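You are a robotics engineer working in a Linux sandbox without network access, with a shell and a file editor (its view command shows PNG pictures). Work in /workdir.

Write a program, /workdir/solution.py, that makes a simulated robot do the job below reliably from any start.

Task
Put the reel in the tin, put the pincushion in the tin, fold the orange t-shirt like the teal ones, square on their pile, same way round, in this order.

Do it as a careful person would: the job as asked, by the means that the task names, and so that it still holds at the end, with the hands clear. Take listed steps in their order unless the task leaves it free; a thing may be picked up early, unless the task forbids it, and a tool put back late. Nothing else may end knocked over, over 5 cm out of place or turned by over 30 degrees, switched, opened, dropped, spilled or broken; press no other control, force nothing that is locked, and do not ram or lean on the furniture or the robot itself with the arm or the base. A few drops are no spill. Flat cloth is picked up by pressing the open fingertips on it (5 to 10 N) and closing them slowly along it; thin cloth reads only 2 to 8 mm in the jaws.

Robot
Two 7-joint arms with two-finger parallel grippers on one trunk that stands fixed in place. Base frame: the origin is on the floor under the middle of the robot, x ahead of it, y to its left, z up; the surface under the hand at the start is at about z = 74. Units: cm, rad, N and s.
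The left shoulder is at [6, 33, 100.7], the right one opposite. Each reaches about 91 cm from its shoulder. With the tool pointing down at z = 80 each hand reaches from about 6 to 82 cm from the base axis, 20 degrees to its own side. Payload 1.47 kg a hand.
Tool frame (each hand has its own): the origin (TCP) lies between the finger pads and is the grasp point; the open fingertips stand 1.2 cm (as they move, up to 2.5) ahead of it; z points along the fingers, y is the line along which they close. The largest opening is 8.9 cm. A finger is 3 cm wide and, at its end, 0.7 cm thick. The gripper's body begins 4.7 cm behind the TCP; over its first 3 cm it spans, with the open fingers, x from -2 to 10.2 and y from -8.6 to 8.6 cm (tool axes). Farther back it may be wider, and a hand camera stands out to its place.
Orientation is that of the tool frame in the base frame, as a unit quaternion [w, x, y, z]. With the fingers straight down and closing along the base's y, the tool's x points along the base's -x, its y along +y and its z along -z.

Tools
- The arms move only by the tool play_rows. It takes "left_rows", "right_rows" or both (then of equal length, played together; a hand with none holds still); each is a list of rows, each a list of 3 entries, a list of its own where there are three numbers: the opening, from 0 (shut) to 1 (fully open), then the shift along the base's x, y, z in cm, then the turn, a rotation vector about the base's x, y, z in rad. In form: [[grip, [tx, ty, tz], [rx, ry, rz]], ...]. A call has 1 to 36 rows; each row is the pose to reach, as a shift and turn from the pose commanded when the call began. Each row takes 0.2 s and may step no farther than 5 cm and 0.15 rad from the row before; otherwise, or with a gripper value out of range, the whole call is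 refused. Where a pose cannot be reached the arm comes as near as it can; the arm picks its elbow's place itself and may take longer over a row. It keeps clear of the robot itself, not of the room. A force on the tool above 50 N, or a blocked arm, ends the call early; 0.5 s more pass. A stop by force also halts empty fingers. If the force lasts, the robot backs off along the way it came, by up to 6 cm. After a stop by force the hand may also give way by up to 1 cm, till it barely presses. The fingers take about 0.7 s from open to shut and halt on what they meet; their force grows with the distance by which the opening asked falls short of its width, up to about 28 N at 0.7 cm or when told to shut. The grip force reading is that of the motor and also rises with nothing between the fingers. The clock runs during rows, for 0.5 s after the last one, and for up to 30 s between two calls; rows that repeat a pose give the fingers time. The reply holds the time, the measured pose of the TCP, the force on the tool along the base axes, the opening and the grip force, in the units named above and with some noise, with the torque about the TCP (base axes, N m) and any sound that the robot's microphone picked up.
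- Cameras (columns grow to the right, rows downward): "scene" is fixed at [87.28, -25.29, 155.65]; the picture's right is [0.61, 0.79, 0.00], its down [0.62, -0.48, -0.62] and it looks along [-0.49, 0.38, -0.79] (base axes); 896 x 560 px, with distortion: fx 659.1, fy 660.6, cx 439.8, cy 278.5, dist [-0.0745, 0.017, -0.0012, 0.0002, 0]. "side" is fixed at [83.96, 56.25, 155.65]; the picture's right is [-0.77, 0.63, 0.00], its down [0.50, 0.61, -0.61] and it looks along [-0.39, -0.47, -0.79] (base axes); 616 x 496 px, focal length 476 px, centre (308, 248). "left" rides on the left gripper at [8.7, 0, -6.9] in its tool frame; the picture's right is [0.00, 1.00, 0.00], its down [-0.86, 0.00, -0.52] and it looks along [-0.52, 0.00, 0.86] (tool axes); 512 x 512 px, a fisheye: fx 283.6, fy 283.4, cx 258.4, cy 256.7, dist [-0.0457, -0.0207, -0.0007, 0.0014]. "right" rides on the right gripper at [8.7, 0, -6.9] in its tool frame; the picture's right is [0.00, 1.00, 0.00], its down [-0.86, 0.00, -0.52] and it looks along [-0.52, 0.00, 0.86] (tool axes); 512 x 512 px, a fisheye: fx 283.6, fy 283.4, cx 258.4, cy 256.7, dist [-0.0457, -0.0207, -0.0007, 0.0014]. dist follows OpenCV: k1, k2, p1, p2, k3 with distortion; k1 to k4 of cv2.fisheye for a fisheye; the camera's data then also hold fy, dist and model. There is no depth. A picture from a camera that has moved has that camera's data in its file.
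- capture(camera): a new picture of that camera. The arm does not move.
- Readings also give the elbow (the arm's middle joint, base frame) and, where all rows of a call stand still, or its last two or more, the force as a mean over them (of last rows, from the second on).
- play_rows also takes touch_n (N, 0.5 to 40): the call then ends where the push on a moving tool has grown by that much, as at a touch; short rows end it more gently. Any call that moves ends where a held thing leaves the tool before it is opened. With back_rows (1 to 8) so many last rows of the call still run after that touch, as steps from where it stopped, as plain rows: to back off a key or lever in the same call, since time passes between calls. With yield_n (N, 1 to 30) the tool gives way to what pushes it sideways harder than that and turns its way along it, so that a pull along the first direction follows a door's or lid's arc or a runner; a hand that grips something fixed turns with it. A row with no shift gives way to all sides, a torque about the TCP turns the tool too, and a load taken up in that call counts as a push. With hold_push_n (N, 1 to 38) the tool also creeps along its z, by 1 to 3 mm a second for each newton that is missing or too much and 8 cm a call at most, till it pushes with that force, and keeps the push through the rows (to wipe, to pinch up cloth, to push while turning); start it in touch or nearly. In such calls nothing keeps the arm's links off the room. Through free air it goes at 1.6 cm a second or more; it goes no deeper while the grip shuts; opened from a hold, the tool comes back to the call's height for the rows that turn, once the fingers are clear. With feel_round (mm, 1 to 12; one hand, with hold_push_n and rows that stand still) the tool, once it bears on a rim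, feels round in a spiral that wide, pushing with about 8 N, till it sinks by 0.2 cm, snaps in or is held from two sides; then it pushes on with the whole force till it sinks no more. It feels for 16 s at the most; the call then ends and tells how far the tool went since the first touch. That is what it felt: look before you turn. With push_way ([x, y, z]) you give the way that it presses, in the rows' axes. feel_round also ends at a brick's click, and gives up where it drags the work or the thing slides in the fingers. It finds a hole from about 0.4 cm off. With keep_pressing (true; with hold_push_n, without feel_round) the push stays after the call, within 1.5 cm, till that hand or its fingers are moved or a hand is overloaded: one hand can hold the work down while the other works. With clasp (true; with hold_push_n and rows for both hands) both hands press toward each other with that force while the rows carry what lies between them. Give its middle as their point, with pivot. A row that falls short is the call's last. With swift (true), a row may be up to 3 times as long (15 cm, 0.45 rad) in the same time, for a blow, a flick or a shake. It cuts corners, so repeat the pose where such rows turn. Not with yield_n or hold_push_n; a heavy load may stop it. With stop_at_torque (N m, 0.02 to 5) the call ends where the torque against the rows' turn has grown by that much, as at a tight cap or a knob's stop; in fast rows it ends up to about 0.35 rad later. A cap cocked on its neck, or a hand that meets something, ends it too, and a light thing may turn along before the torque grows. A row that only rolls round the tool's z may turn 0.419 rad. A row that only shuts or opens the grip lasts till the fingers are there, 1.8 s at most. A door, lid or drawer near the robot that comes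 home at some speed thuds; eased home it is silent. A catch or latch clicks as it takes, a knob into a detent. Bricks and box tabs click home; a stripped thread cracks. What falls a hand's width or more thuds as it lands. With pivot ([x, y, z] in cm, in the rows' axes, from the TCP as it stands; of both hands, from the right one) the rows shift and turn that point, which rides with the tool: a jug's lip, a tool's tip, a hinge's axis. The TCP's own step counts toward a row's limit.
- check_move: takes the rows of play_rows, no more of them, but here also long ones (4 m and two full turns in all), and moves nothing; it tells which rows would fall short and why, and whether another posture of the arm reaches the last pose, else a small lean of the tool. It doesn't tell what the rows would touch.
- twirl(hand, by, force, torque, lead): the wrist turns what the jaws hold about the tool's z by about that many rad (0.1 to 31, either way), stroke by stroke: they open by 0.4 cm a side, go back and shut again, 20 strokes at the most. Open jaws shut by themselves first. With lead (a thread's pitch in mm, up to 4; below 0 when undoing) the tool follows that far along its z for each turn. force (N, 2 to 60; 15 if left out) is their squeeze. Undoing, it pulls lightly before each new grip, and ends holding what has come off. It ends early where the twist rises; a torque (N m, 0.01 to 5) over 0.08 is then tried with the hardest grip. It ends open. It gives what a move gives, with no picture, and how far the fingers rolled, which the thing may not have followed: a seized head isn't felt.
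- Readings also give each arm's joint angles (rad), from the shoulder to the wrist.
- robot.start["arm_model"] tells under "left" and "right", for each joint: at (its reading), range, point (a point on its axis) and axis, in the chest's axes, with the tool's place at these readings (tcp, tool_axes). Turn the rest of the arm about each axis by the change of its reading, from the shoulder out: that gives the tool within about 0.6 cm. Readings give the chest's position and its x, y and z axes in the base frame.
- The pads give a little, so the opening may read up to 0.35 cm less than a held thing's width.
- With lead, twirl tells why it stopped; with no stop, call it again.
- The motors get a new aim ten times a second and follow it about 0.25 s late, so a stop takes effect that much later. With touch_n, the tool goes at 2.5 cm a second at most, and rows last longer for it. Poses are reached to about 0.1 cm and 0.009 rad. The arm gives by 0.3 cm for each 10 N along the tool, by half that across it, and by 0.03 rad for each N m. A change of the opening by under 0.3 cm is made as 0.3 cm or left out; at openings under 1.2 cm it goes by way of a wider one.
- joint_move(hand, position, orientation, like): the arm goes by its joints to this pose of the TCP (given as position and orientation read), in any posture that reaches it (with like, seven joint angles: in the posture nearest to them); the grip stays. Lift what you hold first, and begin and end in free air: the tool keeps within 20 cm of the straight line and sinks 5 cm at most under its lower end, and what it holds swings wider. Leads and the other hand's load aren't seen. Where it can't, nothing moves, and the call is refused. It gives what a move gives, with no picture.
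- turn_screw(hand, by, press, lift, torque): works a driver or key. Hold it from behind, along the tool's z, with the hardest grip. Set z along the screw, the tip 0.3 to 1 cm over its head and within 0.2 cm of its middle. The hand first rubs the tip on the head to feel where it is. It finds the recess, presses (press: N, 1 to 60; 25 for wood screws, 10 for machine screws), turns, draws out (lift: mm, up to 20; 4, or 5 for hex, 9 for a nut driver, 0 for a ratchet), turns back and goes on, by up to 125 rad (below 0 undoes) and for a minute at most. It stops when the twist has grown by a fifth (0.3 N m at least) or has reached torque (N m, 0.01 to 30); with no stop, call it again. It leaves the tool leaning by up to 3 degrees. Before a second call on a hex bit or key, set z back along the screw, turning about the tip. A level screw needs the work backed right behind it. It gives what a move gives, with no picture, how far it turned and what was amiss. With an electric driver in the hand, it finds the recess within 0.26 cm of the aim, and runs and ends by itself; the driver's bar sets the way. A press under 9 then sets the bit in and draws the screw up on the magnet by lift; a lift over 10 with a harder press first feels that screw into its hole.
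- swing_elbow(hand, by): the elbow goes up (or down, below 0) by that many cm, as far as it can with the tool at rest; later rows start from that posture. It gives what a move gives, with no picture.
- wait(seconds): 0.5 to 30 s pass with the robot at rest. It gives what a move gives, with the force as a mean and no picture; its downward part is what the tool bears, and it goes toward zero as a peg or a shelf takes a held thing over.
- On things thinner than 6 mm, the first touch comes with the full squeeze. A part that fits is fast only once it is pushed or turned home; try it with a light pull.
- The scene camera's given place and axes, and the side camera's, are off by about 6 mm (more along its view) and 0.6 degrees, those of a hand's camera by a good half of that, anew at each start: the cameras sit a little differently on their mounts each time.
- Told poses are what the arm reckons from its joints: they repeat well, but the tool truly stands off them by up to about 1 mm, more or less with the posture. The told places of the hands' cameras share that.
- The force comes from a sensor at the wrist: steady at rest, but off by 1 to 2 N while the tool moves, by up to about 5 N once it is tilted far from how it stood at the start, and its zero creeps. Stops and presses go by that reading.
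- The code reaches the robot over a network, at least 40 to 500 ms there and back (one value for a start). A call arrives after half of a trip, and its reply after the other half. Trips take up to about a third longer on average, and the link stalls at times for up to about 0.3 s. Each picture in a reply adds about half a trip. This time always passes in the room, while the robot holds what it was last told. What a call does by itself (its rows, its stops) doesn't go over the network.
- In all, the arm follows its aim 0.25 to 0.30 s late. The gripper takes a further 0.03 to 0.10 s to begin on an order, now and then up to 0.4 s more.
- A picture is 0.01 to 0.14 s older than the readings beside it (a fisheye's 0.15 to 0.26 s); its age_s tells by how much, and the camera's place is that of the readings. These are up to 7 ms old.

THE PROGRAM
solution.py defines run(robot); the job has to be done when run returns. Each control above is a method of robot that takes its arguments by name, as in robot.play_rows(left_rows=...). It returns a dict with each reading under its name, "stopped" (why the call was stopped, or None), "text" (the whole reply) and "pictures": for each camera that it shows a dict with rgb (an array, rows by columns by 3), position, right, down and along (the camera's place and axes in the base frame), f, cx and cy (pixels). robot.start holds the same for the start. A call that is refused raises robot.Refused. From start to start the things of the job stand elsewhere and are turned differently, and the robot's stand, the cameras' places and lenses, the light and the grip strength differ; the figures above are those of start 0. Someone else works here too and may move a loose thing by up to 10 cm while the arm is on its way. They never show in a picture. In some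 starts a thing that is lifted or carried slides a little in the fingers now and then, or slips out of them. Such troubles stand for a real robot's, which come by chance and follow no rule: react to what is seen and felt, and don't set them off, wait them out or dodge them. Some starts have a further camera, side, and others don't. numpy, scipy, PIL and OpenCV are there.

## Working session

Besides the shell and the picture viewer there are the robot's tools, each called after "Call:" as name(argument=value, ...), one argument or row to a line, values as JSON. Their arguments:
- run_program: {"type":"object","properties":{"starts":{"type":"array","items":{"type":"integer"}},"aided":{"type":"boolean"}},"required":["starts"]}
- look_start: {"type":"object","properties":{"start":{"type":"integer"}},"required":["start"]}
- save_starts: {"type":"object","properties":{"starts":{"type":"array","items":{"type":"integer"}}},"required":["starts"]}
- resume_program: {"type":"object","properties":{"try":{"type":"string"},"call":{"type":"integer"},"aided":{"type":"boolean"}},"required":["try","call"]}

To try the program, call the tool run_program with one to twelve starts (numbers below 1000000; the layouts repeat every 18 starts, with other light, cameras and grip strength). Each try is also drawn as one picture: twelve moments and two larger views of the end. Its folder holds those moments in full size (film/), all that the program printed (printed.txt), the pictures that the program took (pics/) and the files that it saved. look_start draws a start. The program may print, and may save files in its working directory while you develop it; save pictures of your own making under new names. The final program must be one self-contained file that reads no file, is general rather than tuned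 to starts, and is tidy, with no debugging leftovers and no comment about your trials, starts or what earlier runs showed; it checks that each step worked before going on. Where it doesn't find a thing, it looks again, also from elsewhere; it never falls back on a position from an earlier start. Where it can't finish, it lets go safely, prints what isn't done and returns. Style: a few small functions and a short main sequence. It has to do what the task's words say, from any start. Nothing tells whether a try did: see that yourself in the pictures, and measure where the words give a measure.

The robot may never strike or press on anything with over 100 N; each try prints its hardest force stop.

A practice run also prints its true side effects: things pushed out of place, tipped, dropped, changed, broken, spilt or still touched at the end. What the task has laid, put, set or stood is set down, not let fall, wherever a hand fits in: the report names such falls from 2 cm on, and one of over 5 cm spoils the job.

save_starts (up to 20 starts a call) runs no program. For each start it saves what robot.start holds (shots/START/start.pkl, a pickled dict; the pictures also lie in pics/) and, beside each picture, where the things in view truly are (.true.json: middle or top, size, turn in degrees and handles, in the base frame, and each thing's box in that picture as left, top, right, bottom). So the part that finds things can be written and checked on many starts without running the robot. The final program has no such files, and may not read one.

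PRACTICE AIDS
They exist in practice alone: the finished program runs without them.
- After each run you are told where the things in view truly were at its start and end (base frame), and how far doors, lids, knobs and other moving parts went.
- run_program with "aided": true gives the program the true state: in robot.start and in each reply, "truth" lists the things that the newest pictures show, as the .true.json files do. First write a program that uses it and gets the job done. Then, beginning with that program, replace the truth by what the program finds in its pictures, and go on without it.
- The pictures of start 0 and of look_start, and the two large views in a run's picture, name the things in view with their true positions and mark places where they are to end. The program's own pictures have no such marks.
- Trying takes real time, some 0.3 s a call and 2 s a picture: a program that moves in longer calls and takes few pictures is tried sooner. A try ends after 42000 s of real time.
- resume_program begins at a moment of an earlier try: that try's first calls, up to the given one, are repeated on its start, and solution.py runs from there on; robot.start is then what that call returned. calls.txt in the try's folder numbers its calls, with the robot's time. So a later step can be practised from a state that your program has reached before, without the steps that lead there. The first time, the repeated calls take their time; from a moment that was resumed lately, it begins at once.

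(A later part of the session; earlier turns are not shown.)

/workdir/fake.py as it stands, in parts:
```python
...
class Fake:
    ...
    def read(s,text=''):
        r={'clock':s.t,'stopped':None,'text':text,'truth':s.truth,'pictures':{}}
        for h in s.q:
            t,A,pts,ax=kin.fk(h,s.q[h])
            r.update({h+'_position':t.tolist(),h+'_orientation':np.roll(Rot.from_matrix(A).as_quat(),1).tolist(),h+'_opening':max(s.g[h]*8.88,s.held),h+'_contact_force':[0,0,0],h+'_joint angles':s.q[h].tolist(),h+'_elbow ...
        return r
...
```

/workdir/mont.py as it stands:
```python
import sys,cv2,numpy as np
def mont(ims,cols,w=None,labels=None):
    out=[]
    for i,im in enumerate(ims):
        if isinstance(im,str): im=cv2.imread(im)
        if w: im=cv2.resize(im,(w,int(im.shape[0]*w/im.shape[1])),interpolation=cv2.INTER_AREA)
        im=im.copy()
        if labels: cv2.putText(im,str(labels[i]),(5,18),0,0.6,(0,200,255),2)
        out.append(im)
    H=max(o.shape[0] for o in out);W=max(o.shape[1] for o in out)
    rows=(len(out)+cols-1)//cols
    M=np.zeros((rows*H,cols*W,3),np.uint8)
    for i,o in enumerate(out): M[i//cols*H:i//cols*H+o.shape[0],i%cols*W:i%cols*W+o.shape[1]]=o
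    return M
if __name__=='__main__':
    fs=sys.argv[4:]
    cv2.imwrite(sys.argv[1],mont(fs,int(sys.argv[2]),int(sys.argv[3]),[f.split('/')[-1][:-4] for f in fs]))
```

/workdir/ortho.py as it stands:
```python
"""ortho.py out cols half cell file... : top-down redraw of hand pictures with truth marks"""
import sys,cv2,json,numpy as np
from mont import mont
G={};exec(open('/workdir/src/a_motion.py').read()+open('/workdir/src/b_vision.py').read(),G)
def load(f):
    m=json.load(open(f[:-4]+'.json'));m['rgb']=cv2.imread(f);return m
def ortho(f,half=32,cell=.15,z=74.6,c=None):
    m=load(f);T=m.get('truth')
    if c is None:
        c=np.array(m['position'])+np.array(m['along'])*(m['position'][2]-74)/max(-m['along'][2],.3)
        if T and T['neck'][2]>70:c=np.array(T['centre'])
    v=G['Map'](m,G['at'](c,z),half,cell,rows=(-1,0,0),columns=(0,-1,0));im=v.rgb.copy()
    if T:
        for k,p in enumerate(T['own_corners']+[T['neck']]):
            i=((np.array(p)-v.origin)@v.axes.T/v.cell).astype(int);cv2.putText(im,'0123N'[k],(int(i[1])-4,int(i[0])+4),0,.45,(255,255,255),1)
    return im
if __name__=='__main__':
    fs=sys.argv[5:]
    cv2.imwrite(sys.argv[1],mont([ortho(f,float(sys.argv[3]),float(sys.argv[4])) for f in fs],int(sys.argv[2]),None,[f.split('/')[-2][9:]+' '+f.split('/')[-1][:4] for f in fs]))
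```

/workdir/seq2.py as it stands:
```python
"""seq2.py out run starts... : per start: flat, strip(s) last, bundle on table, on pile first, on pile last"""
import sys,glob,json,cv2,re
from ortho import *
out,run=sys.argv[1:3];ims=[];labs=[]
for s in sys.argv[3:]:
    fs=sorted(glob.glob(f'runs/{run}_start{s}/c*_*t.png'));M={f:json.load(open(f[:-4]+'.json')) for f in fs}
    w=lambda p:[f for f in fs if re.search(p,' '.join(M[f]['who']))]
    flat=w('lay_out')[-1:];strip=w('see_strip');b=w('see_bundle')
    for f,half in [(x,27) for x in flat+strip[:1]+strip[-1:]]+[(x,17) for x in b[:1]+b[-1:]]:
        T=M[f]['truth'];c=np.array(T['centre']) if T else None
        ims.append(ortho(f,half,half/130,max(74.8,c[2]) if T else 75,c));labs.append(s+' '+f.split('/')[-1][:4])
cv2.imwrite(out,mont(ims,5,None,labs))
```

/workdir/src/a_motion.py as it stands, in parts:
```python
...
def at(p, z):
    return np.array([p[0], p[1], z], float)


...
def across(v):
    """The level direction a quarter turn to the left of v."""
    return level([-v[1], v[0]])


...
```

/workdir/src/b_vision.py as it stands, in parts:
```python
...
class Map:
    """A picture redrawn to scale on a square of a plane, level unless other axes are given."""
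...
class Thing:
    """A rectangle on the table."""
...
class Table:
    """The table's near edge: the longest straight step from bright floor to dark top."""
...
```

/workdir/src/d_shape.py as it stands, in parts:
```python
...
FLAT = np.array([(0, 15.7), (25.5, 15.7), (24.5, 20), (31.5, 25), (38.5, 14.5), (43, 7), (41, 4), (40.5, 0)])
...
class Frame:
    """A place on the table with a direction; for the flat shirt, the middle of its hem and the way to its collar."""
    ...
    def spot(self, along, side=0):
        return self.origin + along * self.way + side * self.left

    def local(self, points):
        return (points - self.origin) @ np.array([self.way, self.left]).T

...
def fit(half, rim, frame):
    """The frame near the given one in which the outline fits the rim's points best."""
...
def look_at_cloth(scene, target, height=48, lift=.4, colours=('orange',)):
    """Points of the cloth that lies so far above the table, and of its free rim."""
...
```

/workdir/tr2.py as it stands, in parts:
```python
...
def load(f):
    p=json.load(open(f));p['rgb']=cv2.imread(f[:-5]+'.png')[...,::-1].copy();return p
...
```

View /workdir/view/a.png

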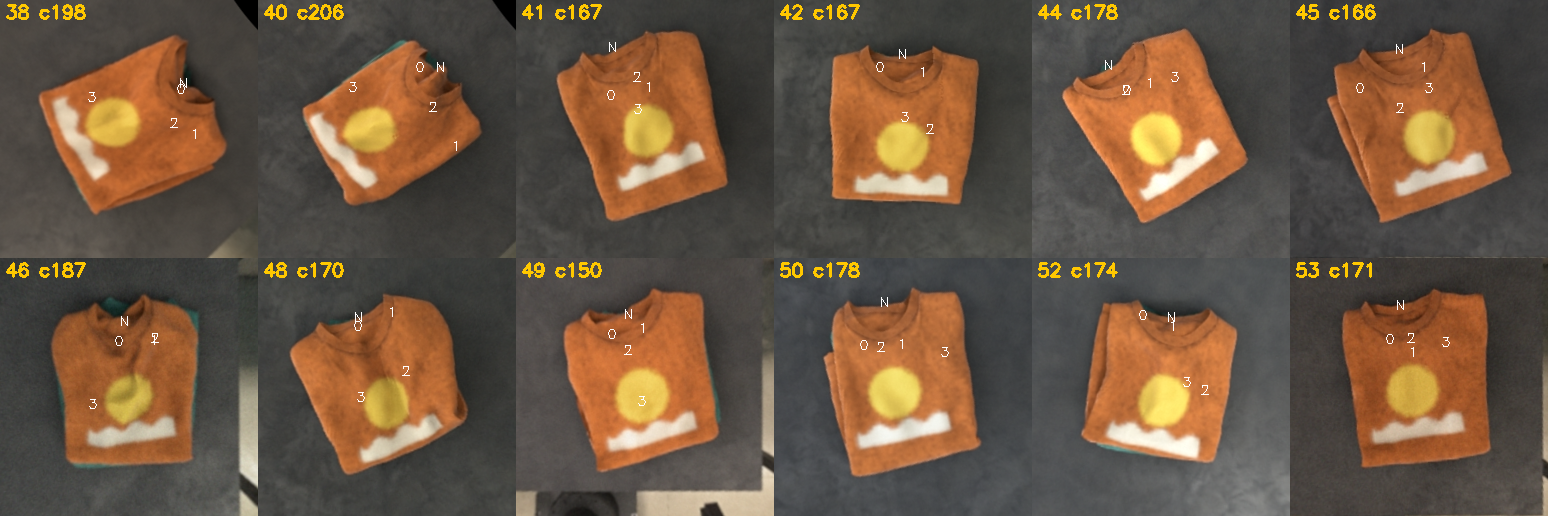

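View /workdir/view/b.png

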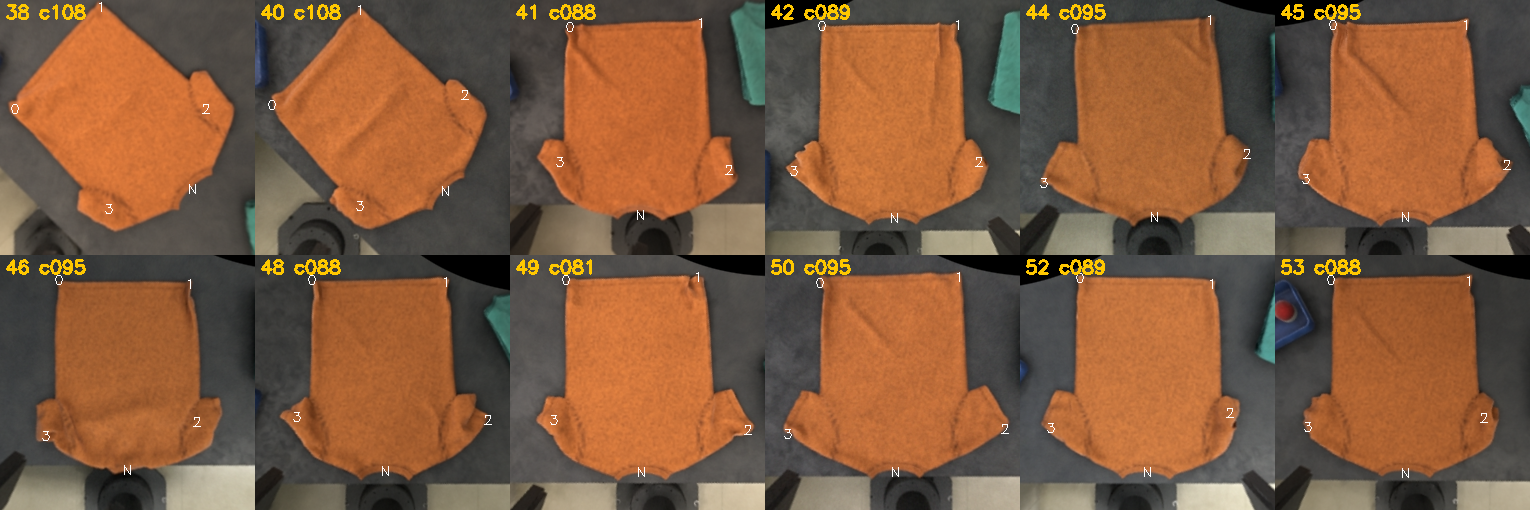

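```bash
cd /workdir; for s in 38 40 41 42 44 45 46 48 49 50 52 53; do echo "== $s"; grep -E '^M (flat|side|strip)' runs/018_start$s/log.txt | cut -c1-215 | sed 's/^M //' | awk '!/^strip/ || ++n<=2'; grep '^M see' runs/018_start$s/log.txt | grep -v ' teal 4.2' | sed -n '1p;$p' | cut -c7-260; done
```

```text
== 38
flat t213 True (s41.8 d26.9 a-87) [[2.1,-14.7],[1.5,14.8],[33.7,13.1],[32.0,-17.5],[42.9,-2.1]] z76.4
side [30.0,-22.0] [30.0,1.1]
side [30.0,19.7] [30.0,1.2]
strip t238 (s41.1 d26.4 a-85) [13.8,12.7,9.3,8.8,8.7] [14.7,12.4,9.3,9.6,9.6] L [42.0,42.6,43.1] [[3.3,-14.1],[4.9,14.9],[31.8,4.9],[30.6,-3.5],[42.5,-2.5]] z77.7
side [6.3,-15.0] [3.0,-3.0]
side [5.8,14.7] [3.0,3.0]
strip t263 (s42.0 d26.8 a-86) [9.4,9.8,9.6,9.1,8.9] [8.2,9.5,9.6,9.6,9.4] L [43.2,43.4,44.3] [[1.2,-3.5],[2.4,2.9],[32.5,5.0],[31.4,-3.4],[43.3,-2.3]] z77.8
t306 orange 1.2 (s20.0 d21.8 a79) [22.1,18.8] ends [11.4,11.8] [9.6,9.7,8.7] [9.5,9.6,9.0]  [[7.8,4.2],[6.5,-2.7],[4.9,-2.4],[-6.6,7.4],[9.7,1.9]] z77.9
t389 teal+orange 5.2 (s-22.0 d37.6 a-22) [22.3,19.3] ends [11.7,11.6] [9.5,9.5,9.7] [9.6,10.2,10.1] [('[-0.8,-0.2]', 0), ('[-0.0,-0.8]', -2)] [[7.8,2.0],[7.2,-4.6],[5.1,-2.1],[-4.1,5.8],[8.5,2.6]] z82.0
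== 40
flat t200 True (s38.9 d22.5 a-90) [[1.2,-13.8],[0.9,14.6],[30.6,16.9],[30.6,-16.8],[41.9,-1.5]] z77.3
side [30.0,-19.5] [30.0,-1.4]
side [30.0,18.6] [30.0,2.3]
strip t224 (s37.3 d23.2 a-90) [14.8,12.1,8.5,8.2,8.4] [14.1,10.8,9.7,9.6,9.1] L [39.6,40.1,40.9] [[3.7,-14.6],[3.7,14.5],[30.0,3.2],[30.4,-6.9],[40.5,-2.0]] z78.2
side [6.5,-13.4] [3.0,-3.8]
side [6.7,15.1] [3.0,3.0]
strip t248 (s39.5 d21.1 a-88) [6.0,6.5,9.3,8.9,8.7] [6.6,7.4,8.2,8.9,8.9] L [40.7,40.7,40.8] [[2.6,-6.4],[4.0,4.2],[30.7,4.1],[30.3,-6.1],[40.7,-2.1]] z79.4
t300 orange 1.2 (s20.8 d17.2 a86) [20.8,16.9] ends [10.6,11.0] [9.1,8.7,7.5] [8.9,8.3,7.9]  [[6.3,3.6],[2.6,-6.9],[6.6,-1.7],[-3.6,7.6],[7.7,1.9]] z79.4
t385 teal+orange 5.2 (s-23.8 d36.9 a-15) [21.1,17.3] ends [11.4,11.3] [8.5,8.8,9.4] [8.4,8.8,8.6] [('[-0.2,0.2]', 3), ('[0.9,-0.9]', 0)] [[7.5,4.5],[6.0,-7.6],[6.2,-1.3],[-1.9,6.9],[9.9,3.0]] z82.8
== 41
flat t186 True (s8.8 d41.3 a-178) [[0.9,-14.1],[1.1,14.8],[33.8,19.6],[30.4,-17.6],[42.7,-0.4]] z76.7
side [29.5,-22.8] [29.5,1.9]
side [30.0,20.8] [30.0,0.1]
strip t222 (s8.3 d41.0 a177) [11.3,12.7,8.8,9.3,9.6] [13.7,12.0,9.5,8.8,8.6] L [43.0,41.5,42.5] [[4.5,-14.7],[4.9,14.2],[34.1,1.3],[29.3,-1.6],[42.5,0.8]] z78.8
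side [4.8,-14.7] [3.0,-3.0]
side [7.4,14.2] [3.0,3.0]
strip t247 (s10.6 d41.8 a-179) [7.8,8.6,9.1,9.3,9.3] [8.4,9.0,9.1,8.8,8.9] L [44.0,42.5,43.1] [[1.7,-1.5],[2.7,1.2],[34.3,1.2],[29.2,-1.4],[43.0,0.1]] z78.8
t289 orange 1.2 (s10.1 d21.9 a3) [23.9,17.8] ends [11.8,12.6] [9.4,9.1,8.5] [9.1,9.0,8.2]  [[4.5,1.3],[3.7,-1.3],[5.2,-0.7],[-1.2,1.7],[8.5,0.0]] z77.8
t362 teal+orange 5.2 (s-21.9 d33.6 a16) [23.4,19.6] ends [12.2,12.1] [9.3,9.7,10.5] [9.4,10.0,10.6] [('[0.1,0.9]', 0), ('[1.4,0.6]', -3)] [[4.7,3.6],[4.4,-1.9],[6.2,-0.7],[1.8,0.5],[11.2,1.5]] z81.3
== 42
flat t176 True (s-4.9 d45.6 a-178) [[0.1,-14.8],[0.9,15.0],[31.1,18.8],[31.7,-22.1],[42.7,-0.3]] z77.2
side [30.0,-24.1] [30.0,3.2]
side [30.5,20.7] [30.5,0.2]
strip t209 (s-7.4 d45.4 a172) [10.2,11.8,7.9,8.9,9.9] [13.7,12.5,11.3,9.7,8.9] L [43.3,42.9,43.3] [[0.7,-11.2],[4.8,13.2],[31.3,1.0],[29.2,1.1],[42.8,1.4]] z77.9
side [1.4,-11.6] [1.4,-5.0]
side [8.5,14.1] [3.0,3.1]
strip t241 (s-4.8 d47.0 a176) [8.2,8.6,8.7,9.2,9.7] [8.1,9.1,9.5,9.0,8.9] L [44.0,43.1,43.5] [[1.2,-2.3],[2.1,0.7],[31.7,1.5],[29.6,1.9],[43.3,0.9]] z77.9
t284 orange 1.2 (s-3.8 d26.7 a-5) [21.8,18.3] ends [11.0,11.9] [9.6,9.6,8.8] [9.2,9.5,8.7]  [[8.5,2.1],[7.5,-0.8],[-3.6,-4.2],[-3.2,-0.6],[10.8,-0.3]] z78.0
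t348 teal+orange 5.2 (s-35.8 d36.0 a-3) [21.3,19.8] ends [11.0,11.1] [9.5,10.3,10.2] [9.1,10.3,10.4] [('[-0.3,0.3]', 2), ('[0.8,-0.7]', -1)] [[7.7,3.4],[7.3,-2.7],[-0.6,-4.1],[0.8,-0.5],[9.6,0.5]] z81.5
== 44
flat t195 True (s1.6 d43.1 a-177) [[0.7,-15.1],[1.1,14.6],[31.0,20.5],[34.0,-24.5],[43.3,-0.9]] z77.2
side [32.0,-25.1] [32.0,4.2]
side [30.0,21.2] [30.0,-0.3]
strip t233 (s0.8 d43.1 a-177) [14.1,12.8,8.8,9.2,9.4] [13.2,12.5,9.1,8.8,8.7] L [43.5,43.3,44.2] [[4.9,-15.5],[4.4,14.0],[31.9,-2.6],[33.6,6.4],[43.1,-1.6]] z77.3
side [6.7,-13.6] [3.0,-3.6]
side [5.9,14.9] [3.0,3.0]
strip t273 (s2.8 d44.0 a-174) [7.9,8.6,9.3,9.2,9.0] [8.1,8.8,8.8,8.9,9.1] L [43.8,43.7,44.0] [[3.5,-4.2],[3.9,-0.3],[32.0,-2.7],[34.2,6.2],[43.2,-2.5]] z77.9
t320 orange 1.2 (s0.5 d23.6 a14) [23.1,17.9] ends [11.6,12.6] [9.2,9.3,8.5] [9.2,9.1,9.0]  [[6.1,4.1],[4.0,0.7],[4.5,3.7],[1.0,-6.4],[10.7,2.4]] z77.7
t402 teal+orange 5.2 (s-5.3 d29.6 a27) [22.2,19.0] ends [11.7,11.3] [9.0,9.6,10.1] [8.9,9.5,10.3] [('[-0.4,0.0]', 1), ('[1.4,-2.0]', -2)] [[5.9,1.6],[5.2,-1.6],[5.9,1.7],[4.2,-5.2],[10.2,2.2]] z81.4
== 45
flat t186 True (s-7.6 d44.9 a-179) [[-0.2,-14.9],[0.4,14.5],[31.4,22.8],[33.3,-21.6],[42.3,-0.1]] z76.8
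side [30.0,-23.3] [30.0,2.4]
side [30.0,23.9] [30.0,-3.0]
strip t218 (s-8.2 d45.5 a180) [11.4,10.5,9.5,9.4,9.4] [11.6,11.1,9.9,9.0,8.8] L [44.0,42.8,43.4] [[0.3,-8.2],[1.6,8.8],[32.4,-4.3],[32.7,4.7],[43.0,0.5]] z77.3
side [2.5,11.9] [2.5,5.0]
strip t231 (s-6.6 d45.8 a-178) [8.4,9.4,10.2,9.9,9.4] [9.9,9.8,9.2,8.8,8.7] L [44.6,43.4,44.1] [[0.3,-6.5],[2.7,3.4],[32.3,-4.0],[33.3,4.9],[43.4,0.1]] z77.3
t269 orange 1.2 (s-6.7 d28.3 a2) [22.8,19.9] ends [11.6,12.8] [9.9,10.4,10.6] [10.5,10.2,9.7]  [[7.1,7.3],[5.4,-2.6],[-0.5,2.4],[0.5,-4.9],[10.5,-1.0]] z77.8
t328 teal+orange 5.2 (s-42.1 d22.2 a19) [23.0,20.7] ends [11.9,12.1] [9.8,10.9,11.1] [10.3,10.6,10.7] [('[-0.0,0.6]', 1), ('[1.2,0.1]', -2)] [[6.9,6.2],[6.9,-3.3],[2.4,1.6],[3.8,-3.0],[10.4,-0.8]] z81.2
== 46
flat t153 True (s-0.4 d41.2 a179) [[0.1,-14.9],[0.9,13.8],[31.3,15.6],[34.5,-17.8],[41.9,0.2]] z77.3
side [30.0,-19.8] [30.0,-1.1]
side [30.0,21.0] [30.0,-0.1]
strip t186 (s-0.7 d41.1 a175) [11.5,13.3,9.1,9.5,9.8] [13.5,12.6,8.9,9.0,9.4] L [41.5,42.3,41.1] [[4.3,-15.4],[4.3,14.8],[31.5,4.1],[34.1,0.4],[42.0,0.8]] z78.2
side [5.4,-14.6] [3.0,-3.0]
side [7.0,14.6] [3.0,3.0]
strip t220 (s-0.3 d42.5 a176) [8.3,8.8,9.1,9.5,9.9] [8.8,8.9,8.6,9.0,9.7] L [42.2,42.8,41.6] [[3.6,-4.6],[2.1,0.6],[32.3,4.0],[34.7,0.3],[42.6,0.6]] z78.1
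t263 orange 1.2 (s-0.5 d25.5 a1) [22.4,18.8] ends [11.5,11.8] [9.1,9.6,10.3] [9.1,9.6,8.8]  [[5.1,1.8],[4.5,-1.8],[3.5,-3.1],[-3.9,5.9],[12.0,-0.9]] z78.7
t332 teal+orange 5.2 (s-21.9 d27.3 a1) [22.6,18.9] ends [11.9,12.1] [9.0,9.5,10.3] [8.9,9.5,10.1] [('[-1.5,0.9]', 3), ('[2.5,-2.8]', -4)] [[5.5,0.9],[5.5,-4.0],[5.8,-4.2],[-3.2,4.7],[8.2,0.1]] z81.8
== 48
flat t180 True (s2.4 d45.8 a-179) [[0.1,-15.0],[1.1,14.3],[31.6,23.0],[30.1,-18.9],[42.4,0.1]] z76.7
side [30.0,-23.0] [30.0,2.1]
side [30.0,23.2] [30.0,-2.3]
strip t215 (s3.4 d45.6 a179) [14.5,12.9,11.4,9.9,9.2] [13.1,10.9,9.4,9.7,10.0] L [43.3,42.2,43.5] [[3.4,-14.3],[1.1,12.3],[31.5,-2.9],[30.2,-0.3],[42.4,-0.4]] z77.1
side [5.1,-14.6] [3.0,-3.0]
side [4.1,13.0] [3.0,4.2]
strip t250 (s2.8 d46.4 a177) [7.1,8.2,9.5,9.9,9.7] [8.3,8.7,8.9,9.3,9.5] L [43.4,42.0,43.0] [[1.5,-1.6],[1.6,0.7],[31.2,-2.4],[30.0,0.2],[42.3,0.2]] z77.6
t297 orange 1.2 (s3.2 d28.8 a-3) [21.3,19.6] ends [11.1,11.6] [9.7,10.0,9.8] [9.8,10.9,9.6]  [[8.5,0.9],[7.2,-0.2],[-3.5,-3.3],[-4.4,3.5],[10.2,-0.4]] z80.6
t374 teal+orange 5.2 (s-30.9 d33.0 a22) [20.8,20.7] ends [11.0,10.9] [10.2,10.5,10.7] [9.7,11.2,11.1] [('[-0.3,-0.2]', -2), ('[0.8,-0.9]', -5)] [[8.1,0.2],[8.0,-5.0],[-0.4,-3.5],[-1.3,3.6],[9.3,-0.3]] z82.5
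== 49
flat t153 True (s9.9 d45.2 a-179) [[-0.5,-15.3],[-0.2,13.6],[34.0,23.4],[30.2,-19.1],[42.3,-0.4]] z76.3
side [30.0,-23.2] [30.0,2.3]
side [31.5,24.9] [31.5,-4.0]
strip t186 (s9.7 d45.7 a-179) [11.8,12.7,9.1,9.1,9.2] [12.4,12.3,8.5,8.7,8.6] L [43.5,43.0,43.9] [[5.6,-15.4],[3.8,13.6],[34.5,-5.5],[30.6,1.2],[43.0,-0.5]] z77.1
side [6.5,-14.2] [3.0,-3.0]
side [5.7,14.4] [3.0,3.0]
strip t210 (s10.6 d46.4 a-177) [8.1,8.7,9.2,9.1,8.9] [8.3,9.0,8.8,8.8,9.0] L [44.0,43.7,44.5] [[2.0,-2.0],[2.5,0.5],[34.8,-5.7],[31.0,1.2],[43.5,-1.0]] z76.6
t255 orange 1.2 (s8.8 d25.2 a15) [22.7,18.4] ends [11.5,12.5] [9.5,9.5,9.2] [9.2,9.1,9.4]  [[6.7,3.0],[6.3,0.5],[0.3,2.4],[-6.0,0.9],[10.8,0.5]] z78.2
t301 teal+orange 5.2 (s-25.7 d19.0 a12) [22.3,19.5] ends [11.9,11.9] [9.4,10.0,10.0] [9.4,9.3,10.5] [('[-0.8,0.1]', -1), ('[0.9,-1.8]', 1)] [[6.6,2.9],[6.4,-1.5],[3.9,1.2],[-3.5,0.8],[8.8,0.1]] z81.5
== 50
flat t160 True (s9.0 d45.6 a-179) [[1.5,-15.9],[1.0,14.7],[34.7,24.1],[34.7,-23.6],[43.4,-0.3]] z76.2
side [31.5,-24.7] [31.5,3.8]
side [32.0,25.1] [32.0,-4.2]
strip t193 (s7.6 d45.9 a177) [14.7,13.4,9.1,8.6,8.8] [13.2,12.0,9.5,8.9,7.9] L [43.5,43.2,44.3] [[6.6,-15.4],[4.8,14.3],[34.6,-5.1],[31.4,6.3],[44.1,-0.6]] z77.1
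side [5.4,-13.6] [3.0,-3.6]
side [6.0,15.8] [3.0,3.0]
strip t226 (s8.9 d46.0 a180) [8.3,9.7,9.6,8.6,8.2] [8.9,9.1,9.2,8.8,8.4] L [43.6,43.6,44.4] [[1.8,-2.3],[4.3,1.6],[33.7,-5.3],[31.7,6.3],[43.8,-1.7]] z77.3
t269 orange 1.2 (s8.4 d27.2 a11) [23.5,18.9] ends [12.0,12.7] [9.5,10.0,8.7] [9.6,9.3,9.4]  [[5.0,3.6],[2.7,-0.9],[3.3,4.3],[-0.6,-7.6],[10.8,0.2]] z77.8
t331 teal+orange 5.2 (s-5.4 d28.9 a9) [23.3,19.1] ends [12.4,12.4] [9.3,10.1,8.7] [9.4,9.7,10.0] [('[0.4,-0.0]', 2), ('[1.7,-0.2]', -1)] [[5.5,4.3],[4.8,-1.0],[4.9,2.1],[2.7,-6.6],[11.0,0.5]] z81.1
== 52
flat t183 True (s-3.3 d45.7 a-179) [[0.2,-14.9],[1.6,14.3],[30.1,18.1],[33.1,-21.2],[43.0,-0.2]] z77.7
side [31.0,-23.5] [31.0,2.6]
side [30.0,20.1] [30.0,0.8]
strip t216 (s-4.0 d45.2 a177) [11.6,13.5,9.2,9.1,9.2] [14.2,11.4,9.1,8.6,8.3] L [42.8,42.3,42.8] [[4.0,-14.7],[5.0,13.7],[29.3,1.5],[32.7,4.9],[42.6,0.3]] z77.5
side [4.7,-13.9] [3.0,-3.3]
side [8.1,14.1] [3.0,3.1]
strip t248 (s0.6 d47.2 a-174) [7.2,8.3,9.2,9.2,8.9] [8.3,8.8,8.8,8.6,8.8] L [43.3,42.8,43.3] [[2.8,-3.0],[3.6,4.0],[29.8,1.7],[33.4,4.8],[43.1,-0.2]] z77.5
side [1.6,-11.9] [1.6,-5.0]
t308 orange 1.2 (s-1.8 d28.4 a-2) [21.8,18.5] ends [10.9,11.8] [9.3,9.4,9.3] [9.8,9.3,9.1]  [[8.0,3.2],[6.7,-2.4],[-3.1,-7.0],[-0.4,-4.6],[9.4,-0.5]] z78.3
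t370 teal+orange 5.2 (s-35.4 d35.2 a-8) [20.7,19.2] ends [10.7,11.0] [9.5,9.9,9.8] [9.6,9.9,9.8] [('[-0.6,0.1]', 2), ('[0.6,-1.2]', -1)] [[8.4,3.6],[7.6,-0.7],[-0.6,-6.7],[0.1,-4.1],[8.8,-0.3]] z81.8
== 53
flat t161 True (s6.4 d45.7 a-178) [[0.1,-15.3],[1.8,14.8],[32.1,16.7],[32.1,-22.2],[43.2,-1.3]] z77.0
side [30.0,-23.1] [30.0,2.2]
side [30.0,20.0] [30.0,0.9]
strip t191 (s5.5 d45.1 a-179) [13.7,12.6,9.0,9.6,9.7] [13.9,12.0,9.2,8.8,8.6] L [42.0,42.1,42.9] [[4.6,-15.6],[4.1,13.4],[30.5,1.3],[30.6,5.6],[42.6,-1.0]] z78.0
side [6.2,-13.8] [3.0,-3.4]
side [6.4,15.3] [3.0,3.0]
strip t225 (s5.4 d46.5 a-179) [6.4,7.6,9.2,9.6,9.4] [7.8,8.4,8.6,8.9,9.0] L [43.4,43.3,43.5] [[1.5,-1.9],[5.5,-0.7],[31.7,1.1],[32.1,5.5],[43.5,-2.0]] z78.0
t270 orange 1.2 (s4.9 d30.0 a4) [23.6,17.7] ends [11.9,12.5] [9.1,9.0,8.7] [9.2,9.0,8.7]  [[5.1,2.5],[1.1,1.1],[4.8,2.2],[0.6,-5.1],[10.9,1.8]] z77.9
t329 teal+orange 5.2 (s-30.5 d22.5 a5) [23.3,19.5] ends [12.1,12.1] [9.6,9.8,10.2] [9.1,9.5,10.4] [('[-0.6,-0.4]', -3), ('[0.5,-1.1]', -6)] [[5.5,3.4],[3.4,0.4],[5.3,0.6],[4.2,-4.3],[10.2,1.5]] z81.2
```

```bash
cd /workdir; python3 - <<'E'
import glob,json
for s in (38,40,41,42,44,45,46,48,49,50,52,53):
    fs=sorted(glob.glob(f'runs/018_start{s}/c[0-9]*t.json'))
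    for f in fs[::-1]:
        m=json.load(open(f))
        if m.get('truth') and m['truth']['centre'][2]>77: print(s,{k:v for k,v in m['truth'].items() if k not in('name','own_corners','box')});break
E
ls runs/018_start48/pics | tail -5; tail -3 runs/018_start48/calls.txt | cut -c1-200
```

```text
38 {'centre': [44.1, -74.0, 79.5], 'corners': [[48.5, -61.7, 79.0], [32.1, -69.6, 80.1], [41.0, -87.6, 78.5], [56.5, -80.6, 79.8]], 'top_z': 82.0, 'lies_open': 0.28, 'neck': [50.4, -81.6, 78.3]}
40 {'centre': [47.0, -77.8, 79.8], 'corners': [[49.0, -66.0, 79.6], [36.1, -73.2, 79.4], [46.3, -91.7, 78.4], [59.7, -81.6, 78.4]], 'top_z': 82.8, 'lies_open': 0.24, 'neck': [55.6, -85.2, 80.3]}
41 {'centre': [79.5, -21.2, 79.3], 'corners': [[87.2, -8.2, 78.8], [67.1, -15.7, 79.1], [72.0, -32.0, 80.0], [93.4, -27.9, 77.4]], 'top_z': 81.3, 'lies_open': 0.31, 'neck': [90.9, -16.6, 78.4]}
42 {'centre': [77.5, -36.0, 79.5], 'corners': [[68.2, -26.4, 79.3], [67.3, -43.9, 79.5], [87.2, -46.4, 79.4], [87.4, -26.5, 79.8]], 'top_z': 81.5, 'lies_open': 0.28, 'neck': [87.9, -35.8, 78.4]}
44 {'centre': [75.5, -3.8, 79.3], 'corners': [[80.8, 10.3, 78.9], [62.4, -0.9, 79.1], [71.2, -15.9, 79.4], [90.0, -7.3, 78.1]], 'top_z': 81.4, 'lies_open': 0.29, 'neck': [84.3, 3.6, 78.3]}
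45 {'centre': [62.9, -42.4, 79.3], 'corners': [[70.9, -30.9, 80.5], [50.4, -36.9, 80.2], [56.9, -54.4, 79.9], [76.1, -48.8, 78.3]], 'top_z': 81.2, 'lies_open': 0.31, 'neck': [74.0, -39.6, 78.3]}
46 {'centre': [73.4, -21.6, 79.4], 'corners': [[83.2, -12.3, 79.0], [63.6, -13.1, 79.2], [63.6, -30.5, 80.0], [84.1, -30.6, 77.3]], 'top_z': 81.8, 'lies_open': 0.28, 'neck': [82.5, -20.9, 78.3]}
48 {'centre': [74.0, -31.0, 79.5], 'corners': [[78.7, -17.6, 79.1], [61.9, -25.3, 79.2], [70.6, -42.6, 79.0], [86.1, -36.8, 78.9]], 'top_z': 82.5, 'lies_open': 0.29, 'neck': [83.7, -26.9, 78.3]}
49 {'centre': [59.5, -25.5, 79.6], 'corners': [[67.6, -14.5, 78.3], [48.0, -19.4, 80.0], [52.6, -35.8, 79.6], [72.4, -33.8, 78.3]], 'top_z': 81.5, 'lies_open': 0.28, 'neck': [69.6, -23.1, 78.3]}
50 {'centre': [69.7, -5.1, 79.3], 'corners': [[80.9, 4.3, 78.3], [57.9, 1.9, 78.9], [62.6, -15.6, 79.8], [82.5, -12.2, 79.9]], 'top_z': 81.1, 'lies_open': 0.3, 'neck': [81.5, -2.5, 78.3]}
52 {'centre': [75.8, -37.1, 79.5], 'corners': [[69.0, -26.2, 79.6], [65.7, -44.5, 79.5], [83.9, -48.0, 78.0], [87.3, -29.2, 79.3]], 'top_z': 81.8, 'lies_open': 0.26, 'neck': [85.5, -38.5, 78.3]}
53 {'centre': [63.6, -30.0, 79.3], 'corners': [[73.5, -19.3, 78.4], [52.8, -22.3, 80.8], [54.4, -39.3, 79.7], [75.9, -38.6, 80.5]], 'top_z': 81.2, 'lies_open': 0.3, 'neck': [75.0, -27.4, 78.5]}
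220_left.png
222_left.json
222_left.png
224_left.json
224_left.png
186 397.1 s play_rows
187 397.5 s capture
188 400.1 s play_rows
```

```bash
cd /workdir; python3 seq2.py view/a.png 018 38 40 46 48; python3 seq2.py view/b.png 017 20 22 29
```

```text
(no output)
```

View /workdir/view/a.png

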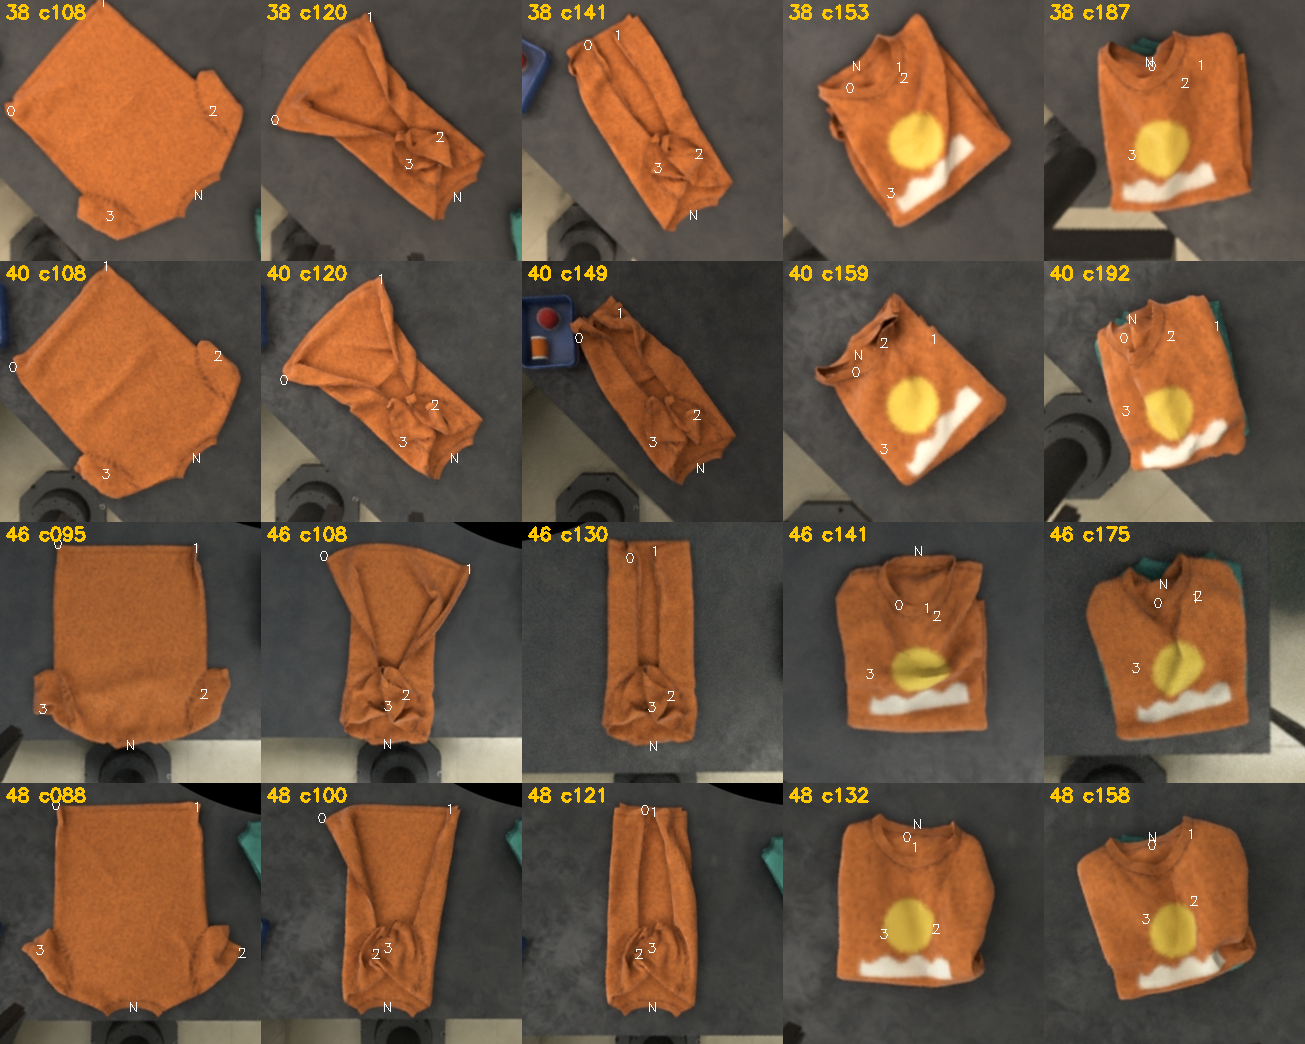

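View /workdir/view/b.png

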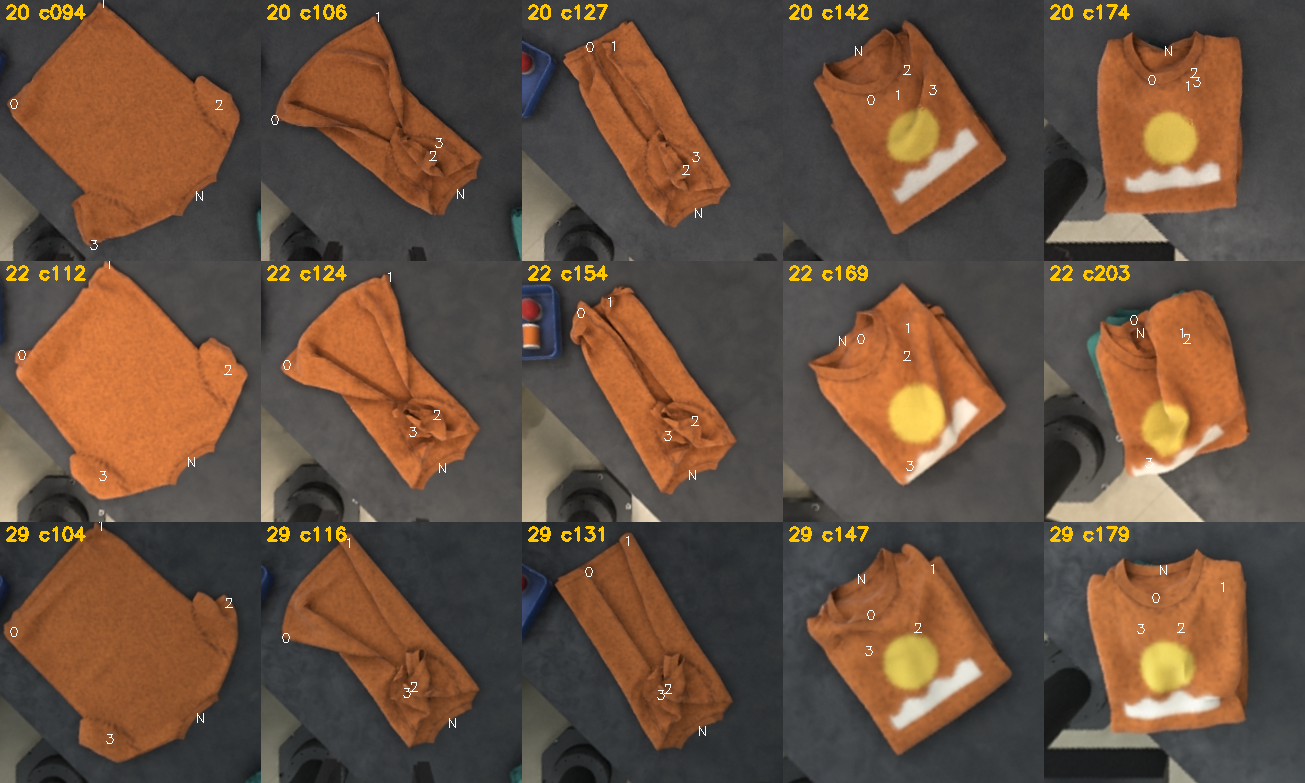

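```bash
cd /workdir; for s in 40 38; do echo == $s; grep -E "fold_across|'carry:|^M (strip|slide|lanes|across)|lay_by_hem" runs/018_start$s/log.txt | grep -v TEXT | sed 's/ q=\[[^]]*\]//g; s/ r=[0-9]*//' | cut -c1-230; done
```

```text
== 40
M lanes t94 (s7.9 d46.0 a-180) (s38.9 d23.0 a-90) 0.0
#101 play_ 18 ['pinch:1005', 'lay_by_hem:1192'] t=177.0 L[61.9,-28.0,81.5] F[-0.2,-0.1,0.7] o=4.67 e=15 R[45.5,-52.7,81.4] F[0.2,0.3,-0.3] o=4.71 e=-35
#102 play_ 3 ['pinch:1007', 'lay_by_hem:1192'] t=178.3 L[62.1,-28.0,77.0] F[-0.1,0.6,4.7] o=4.71 e=14 R[45.7,-52.6,76.5] F[0.0,0.0,3.6] o=4.71 e=-34
#103 play_ 4 ['pinch:1012', 'lay_by_hem:1192'] t=180.1 L[60.4,-29.8,76.8] F[-0.6,1.3,4.9] o=0.39 e=13 R[47.2,-51.0,76.7] F[-1.6,-1.5,10.0] o=0.37 e=-34
#104 play_ 27 ['lay_by_hem:1201', 'lay_out:1233'] t=186.3 L[40.3,-42.4,121.1] F[0.5,-1.5,-0.1] o=0.32 e=13 R[59.8,-62.9,122.0] F[-1.0,1.3,-0.8] o=0.32 e=-37
#105 play_ 17 ['lay_by_hem:1202', 'lay_out:1233'] t=191.2 L[69.1,-15.0,77.2] F[0.5,-0.7,0.1] o=0.32 e=18 R[87.8,-33.8,77.2] F[-0.3,0.7,0.0] o=0.32 e=-30
#106 play_ 5 ['let_go:1025', 'lay_by_hem:1203'] t=193.7 L[69.1,-15.0,87.2] F[-0.1,0.0,0.0] o=4.32 e=18 R[87.8,-33.7,87.3] F[0.3,0.2,-0.3] o=4.32 e=-29
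M strip t224 (s37.3 d23.2 a-90) [14.8,12.1,8.5,8.2,8.4] [14.1,10.8,9.7,9.6,9.1] L [39.6,40.1,40.9] [[3.7,-14.6],[3.7,14.5],[30.0,3.2],[30.4,-6.9],[40.5,-2.0]] z78.2
M strip t248 (s39.5 d21.1 a-88) [6.0,6.5,9.3,8.9,8.7] [6.6,7.4,8.2,8.9,8.9] L [40.7,40.7,40.8] [[2.6,-6.4],[4.0,4.2],[30.7,4.1],[30.3,-6.1],[40.7,-2.1]] z79.4
M slide (s27.6 d21.4 a-88) (s36.1 d19.7 a-100) ()
M strip t260 (s47.8 d20.5 a-92) [6.0,6.4,8.6,8.9,8.9] [5.3,7.5,8.6,8.9,8.8] L [40.8,41.0,41.5] [[3.4,-5.5],[5.0,4.5],[30.9,4.2],[30.9,-6.1],[41.1,-1.6]] z79.1
M slide (s15.8 d19.3 a-92) (s17.3 d16.0 a-99) ()
M strip t272 (s47.7 d21.3 a-99) [6.1,6.9,9.2,8.9,8.7] [5.4,7.7,8.8,9.1,8.6] L [39.7,40.1,40.4] [[3.4,-5.4],[4.5,4.4],[31.1,4.3],[30.0,-6.4],[40.2,-2.1]] z79.1
#153 play_ 8 ['carry:1341', '_split:1594'] t=283.5 L[35.0,-45.3,78.5] F[-0.3,-0.1,0.3] o=0.28 e=5 R[43.3,-55.8,79.1] F[0.0,0.5,0.0] o=0.48 e=-36
#154 play_ 9 ['carry:1341', '_split:1594'] t=286.8 L[50.2,-34.4,94.4] F[-0.1,-0.4,0.5] o=0.28 e=14 R[58.7,-44.4,94.4] F[-0.3,0.4,-0.4] o=0.44 e=-33
#155 play_ 4 ['carry:1341', '_split:1594'] t=288.4 L[58.8,-27.9,88.8] F[-0.2,-0.3,0.4] o=0.28 e=16 R[67.2,-37.7,89.0] F[-0.1,0.4,-0.1] o=0.44 e=-33
#156 play_ 4 ['carry:1341', '_split:1594'] t=290.7 L[65.4,-22.9,79.8] F[-0.1,-0.3,0.9] o=0.28 e=18 R[73.6,-32.8,80.2] F[-0.3,0.3,0.5] o=0.48 e=-34
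#157 play_ 7 ['let_go:1025', 'fold_across:1387'] t=293.6 L[68.6,-20.4,88.1] F[-0.3,-0.2,0.3] o=3.2 e=20 R[76.7,-30.3,88.4] F[-0.1,0.2,0.2] o=3.15 e=-32
M across 22.0 (s19.9 d16.9 a81)
M slide (s20.8 d17.2 a86) (s26.2 d10.6 a88) (0.5,)
M slide (s-25.5 d36.9 a-26) (s-2.8 d11.7 a61) (4.2, 7)
#187 play_ 20 ['carry:1341', '_split:1594'] t=347.0 L[53.0,-36.1,103.6] F[-0.3,-0.6,0.2] o=0.76 e=17 R[55.2,-49.4,104.0] F[0.0,0.5,0.0] o=0.6 e=-38
#188 play_ 14 ['carry:1341', '_split:1594'] t=351.3 L[34.4,-42.4,82.0] F[-0.4,-0.3,1.5] o=0.76 e=9 R[36.9,-54.9,82.0] F[0.9,0.5,2.0] o=0.55 e=-39
M slide (s-2.8 d12.5 a56) (s-25.2 d36.7 a-20) (4.9, 12)
== 38
M lanes t96 (s11.1 d46.0 a-180) (s42.1 d26.0 a-90) 0.0
#101 play_ 18 ['pinch:1005', 'lay_by_hem:1192'] t=189.9 L[62.8,-24.0,81.6] F[-0.2,-0.2,0.8] o=4.68 e=16 R[43.9,-48.5,81.4] F[0.2,0.3,0.5] o=4.73 e=-35
#102 play_ 3 ['pinch:1007', 'lay_by_hem:1192'] t=191.2 L[62.9,-24.0,76.9] F[-0.9,-0.1,6.5] o=4.73 e=15 R[44.1,-48.2,76.5] F[0.2,0.7,6.2] o=4.75 e=-34
#103 play_ 4 ['pinch:1012', 'lay_by_hem:1192'] t=192.7 L[61.4,-25.6,77.0] F[1.3,0.4,7.9] o=0.19 e=14 R[45.5,-46.7,76.7] F[-2.3,-1.7,12.6] o=0.29 e=-33
#104 play_ 27 ['lay_by_hem:1201', 'lay_out:1233'] t=199.6 L[40.7,-40.3,120.9] F[-0.3,-0.4,0.0] o=0.19 e=16 R[59.8,-60.3,122.1] F[0.7,0.1,0.7] o=0.29 e=-36
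#105 play_ 17 ['lay_by_hem:1202', 'lay_out:1233'] t=204.5 L[69.7,-12.8,77.3] F[-0.4,-0.2,0.3] o=0.19 e=19 R[87.9,-31.6,77.4] F[1.1,0.4,0.8] o=0.29 e=-28
#106 play_ 5 ['let_go:1025', 'lay_by_hem:1203'] t=207.0 L[69.8,-12.6,87.1] F[-0.1,-0.2,0.6] o=4.44 e=20 R[87.9,-31.7,87.3] F[1.4,0.8,1.0] o=4.37 e=-28
M strip t238 (s41.1 d26.4 a-85) [13.8,12.7,9.3,8.8,8.7] [14.7,12.4,9.3,9.6,9.6] L [42.0,42.6,43.1] [[3.3,-14.1],[4.9,14.9],[31.8,4.9],[30.6,-3.5],[42.5,-2.5]] z77.7
M strip t263 (s42.0 d26.8 a-86) [9.4,9.8,9.6,9.1,8.9] [8.2,9.5,9.6,9.6,9.4] L [43.2,43.4,44.3] [[1.2,-3.5],[2.4,2.9],[32.5,5.0],[31.4,-3.4],[43.3,-2.3]] z77.8
M slide (s10.1 d29.2 a-86) (s16.0 d20.9 a-103) ()
M strip t276 (s46.4 d28.8 a-105) [9.6,10.0,9.3,8.9,9.0] [8.4,9.7,9.8,9.6,9.3] L [42.3,42.8,43.8] [[1.5,-2.8],[3.0,3.6],[32.8,5.6],[31.1,-3.3],[43.0,-1.9]] z77.0
#146 play_ 8 ['carry:1341', '_split:1594'] t=288.0 L[28.9,-45.6,78.7] F[-0.2,-0.5,0.7] o=0.31 e=6 R[36.5,-56.2,79.1] F[-0.3,0.9,-0.3] o=0.36 e=-39
#147 play_ 9 ['carry:1341', '_split:1594'] t=291.3 L[47.3,-35.3,94.5] F[0.2,-0.6,0.4] o=0.31 e=14 R[55.0,-45.7,94.5] F[0.0,0.6,0.0] o=0.36 e=-36
#148 play_ 5 ['carry:1341', '_split:1594'] t=293.8 L[57.5,-29.2,88.8] F[0.1,-0.7,0.5] o=0.31 e=16 R[65.3,-39.5,89.0] F[-0.2,0.8,-0.3] o=0.36 e=-36
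#149 play_ 5 ['carry:1341', '_split:1594'] t=295.7 L[65.6,-24.1,79.7] F[-0.4,0.1,0.2] o=0.31 e=19 R[73.2,-34.9,80.0] F[-0.1,0.4,-0.5] o=0.36 e=-36
#150 play_ 7 ['let_go:1025', 'fold_across:1387'] t=298.5 L[69.0,-22.0,87.9] F[0.0,-0.3,0.8] o=3.24 e=21 R[76.6,-32.8,88.2] F[0.4,0.7,0.3] o=3.17 e=-35
M across 22.0 (s19.8 d21.7 a75)
M slide (s20.0 d21.8 a79) (s22.7 d15.6 a64) (0.5,)
M slide (s-23.0 d37.5 a-31) (s-6.4 d13.2 a52) (4.2, 7)
#180 play_ 20 ['carry:1341', '_split:1594'] t=356.6 L[48.8,-39.2,103.5] F[0.3,-1.4,0.2] o=0.72 e=10 R[50.2,-52.6,104.2] F[0.9,1.7,0.3] o=0.67 e=-36
#181 play_ 14 ['carry:1341', '_split:1594'] t=360.2 L[29.2,-42.0,82.3] F[0.9,0.1,2.5] o=0.72 e=4 R[30.8,-54.4,82.1] F[1.3,1.1,3.3] o=0.67 e=-36
M slide (s-6.1 d14.6 a50) (s-23.0 d37.5 a-25) (4.9, 12)
```

```bash
cd /workdir; cat > tf.py <<'E'
"""tf.py out pattern... : flat pictures with the fitted outline"""
import sys,os,glob,json,pickle,numpy as np,cv2,re
from mont import mont
G={};src=''.join(open(f).read() for f in sorted(glob.glob('/workdir/src/[a-z]_*.py')));exec(src,G);globals().update({k:v for k,v in G.items() if k[0]!='_'})
L=pickle.load(open('/workdir/layouts.pkl','rb'))
def load(f):
    p=json.load(open(f));p['rgb']=cv2.imread(f[:-5]+'.png')[...,::-1].copy();return p
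class Sc:
    def view(s,*a):return s.picture
def flats(pats):
  for d in sum([sorted(glob.glob('/workdir/runs/'+p)) for p in pats],[]):
    s=int(d.split('start')[1]);o=L[s%18];fs=sorted(glob.glob(d+'/c[0-9]*t.json'))
    ms=[f for f in fs if 'lay_out' in ' '.join(json.load(open(f))['who'])]
    if not ms: continue
    p=load(ms[-1]);T=p['truth']
    if not T: continue
    sc=Sc();sc.picture=p;tb=sc.table=Table.__new__(Table);tb.inward=o['inward'];tb.left=across(tb.inward);tb.near=o['near'];sc.last={'tin':Thing(np.array([0,0,0.]),tb.inward,1,1)}
    oc=np.array(T['own_corners']);h=(oc[0]+oc[1])/2;tf=Frame(h,np.array(T['neck'])-h)
    cloth,rim=look_at_cloth(sc,tf.spot(22))
    yield s,sc,p,T,tf,cloth,rim
if __name__=='__main__':
  ims=[];labs=[]
  for s,sc,p,T,tf,cloth,rim in flats(sys.argv[2:]):
    fr=fit(FLAT,rim,tf)
    if 'aim_at_collar' in G: fr=aim_at_collar(fr,cloth)
    v=Map(p,at(fr.spot(21),74.4),28,.18,rows=fr.way,columns=fr.left);im=v.rgb[...,::-1].copy()
    px=lambda q:tuple(((np.array(q)-v.origin)@v.axes.T/v.cell).astype(int)[::-1].tolist())
    ol=np.concatenate([FLAT,FLAT[::-1]*(1,-1)])
    cv2.polylines(im,[np.array([px(fr.spot(*q)) for q in ol])],True,(255,255,255),1)
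    cv2.line(im,px(fr.spot(30)),px(fr.spot(48)),(255,255,255),1);cv2.circle(im,px(T['neck']),3,(255,0,0),-1)
    print(s,np.round(fr.local(np.array(T['neck'])),1),end='; ')
    ims.append(im);labs.append(str(s))
  cv2.imwrite(sys.argv[1],mont(ims,5,None,labs))
E
python3 tf.py view/a.png 018_start38 018_start40 017_start20 017_start22 017_start29 018_start44 018_start53 018_start46 018_start50 018_start42
```

```text
38 [42.8 -2. ]; 40 [41.9 -1.6]; 20 [42.8 -1.1]; 22 [41.6 -1.5]; 29 [43.3 -1.8]; 44 [43.3 -0.9]; 53 [43.3  0.3]; 46 [41.9  0.5]; 50 [43.4 -0.3]; 42 [42.8 -0.1]; 
```

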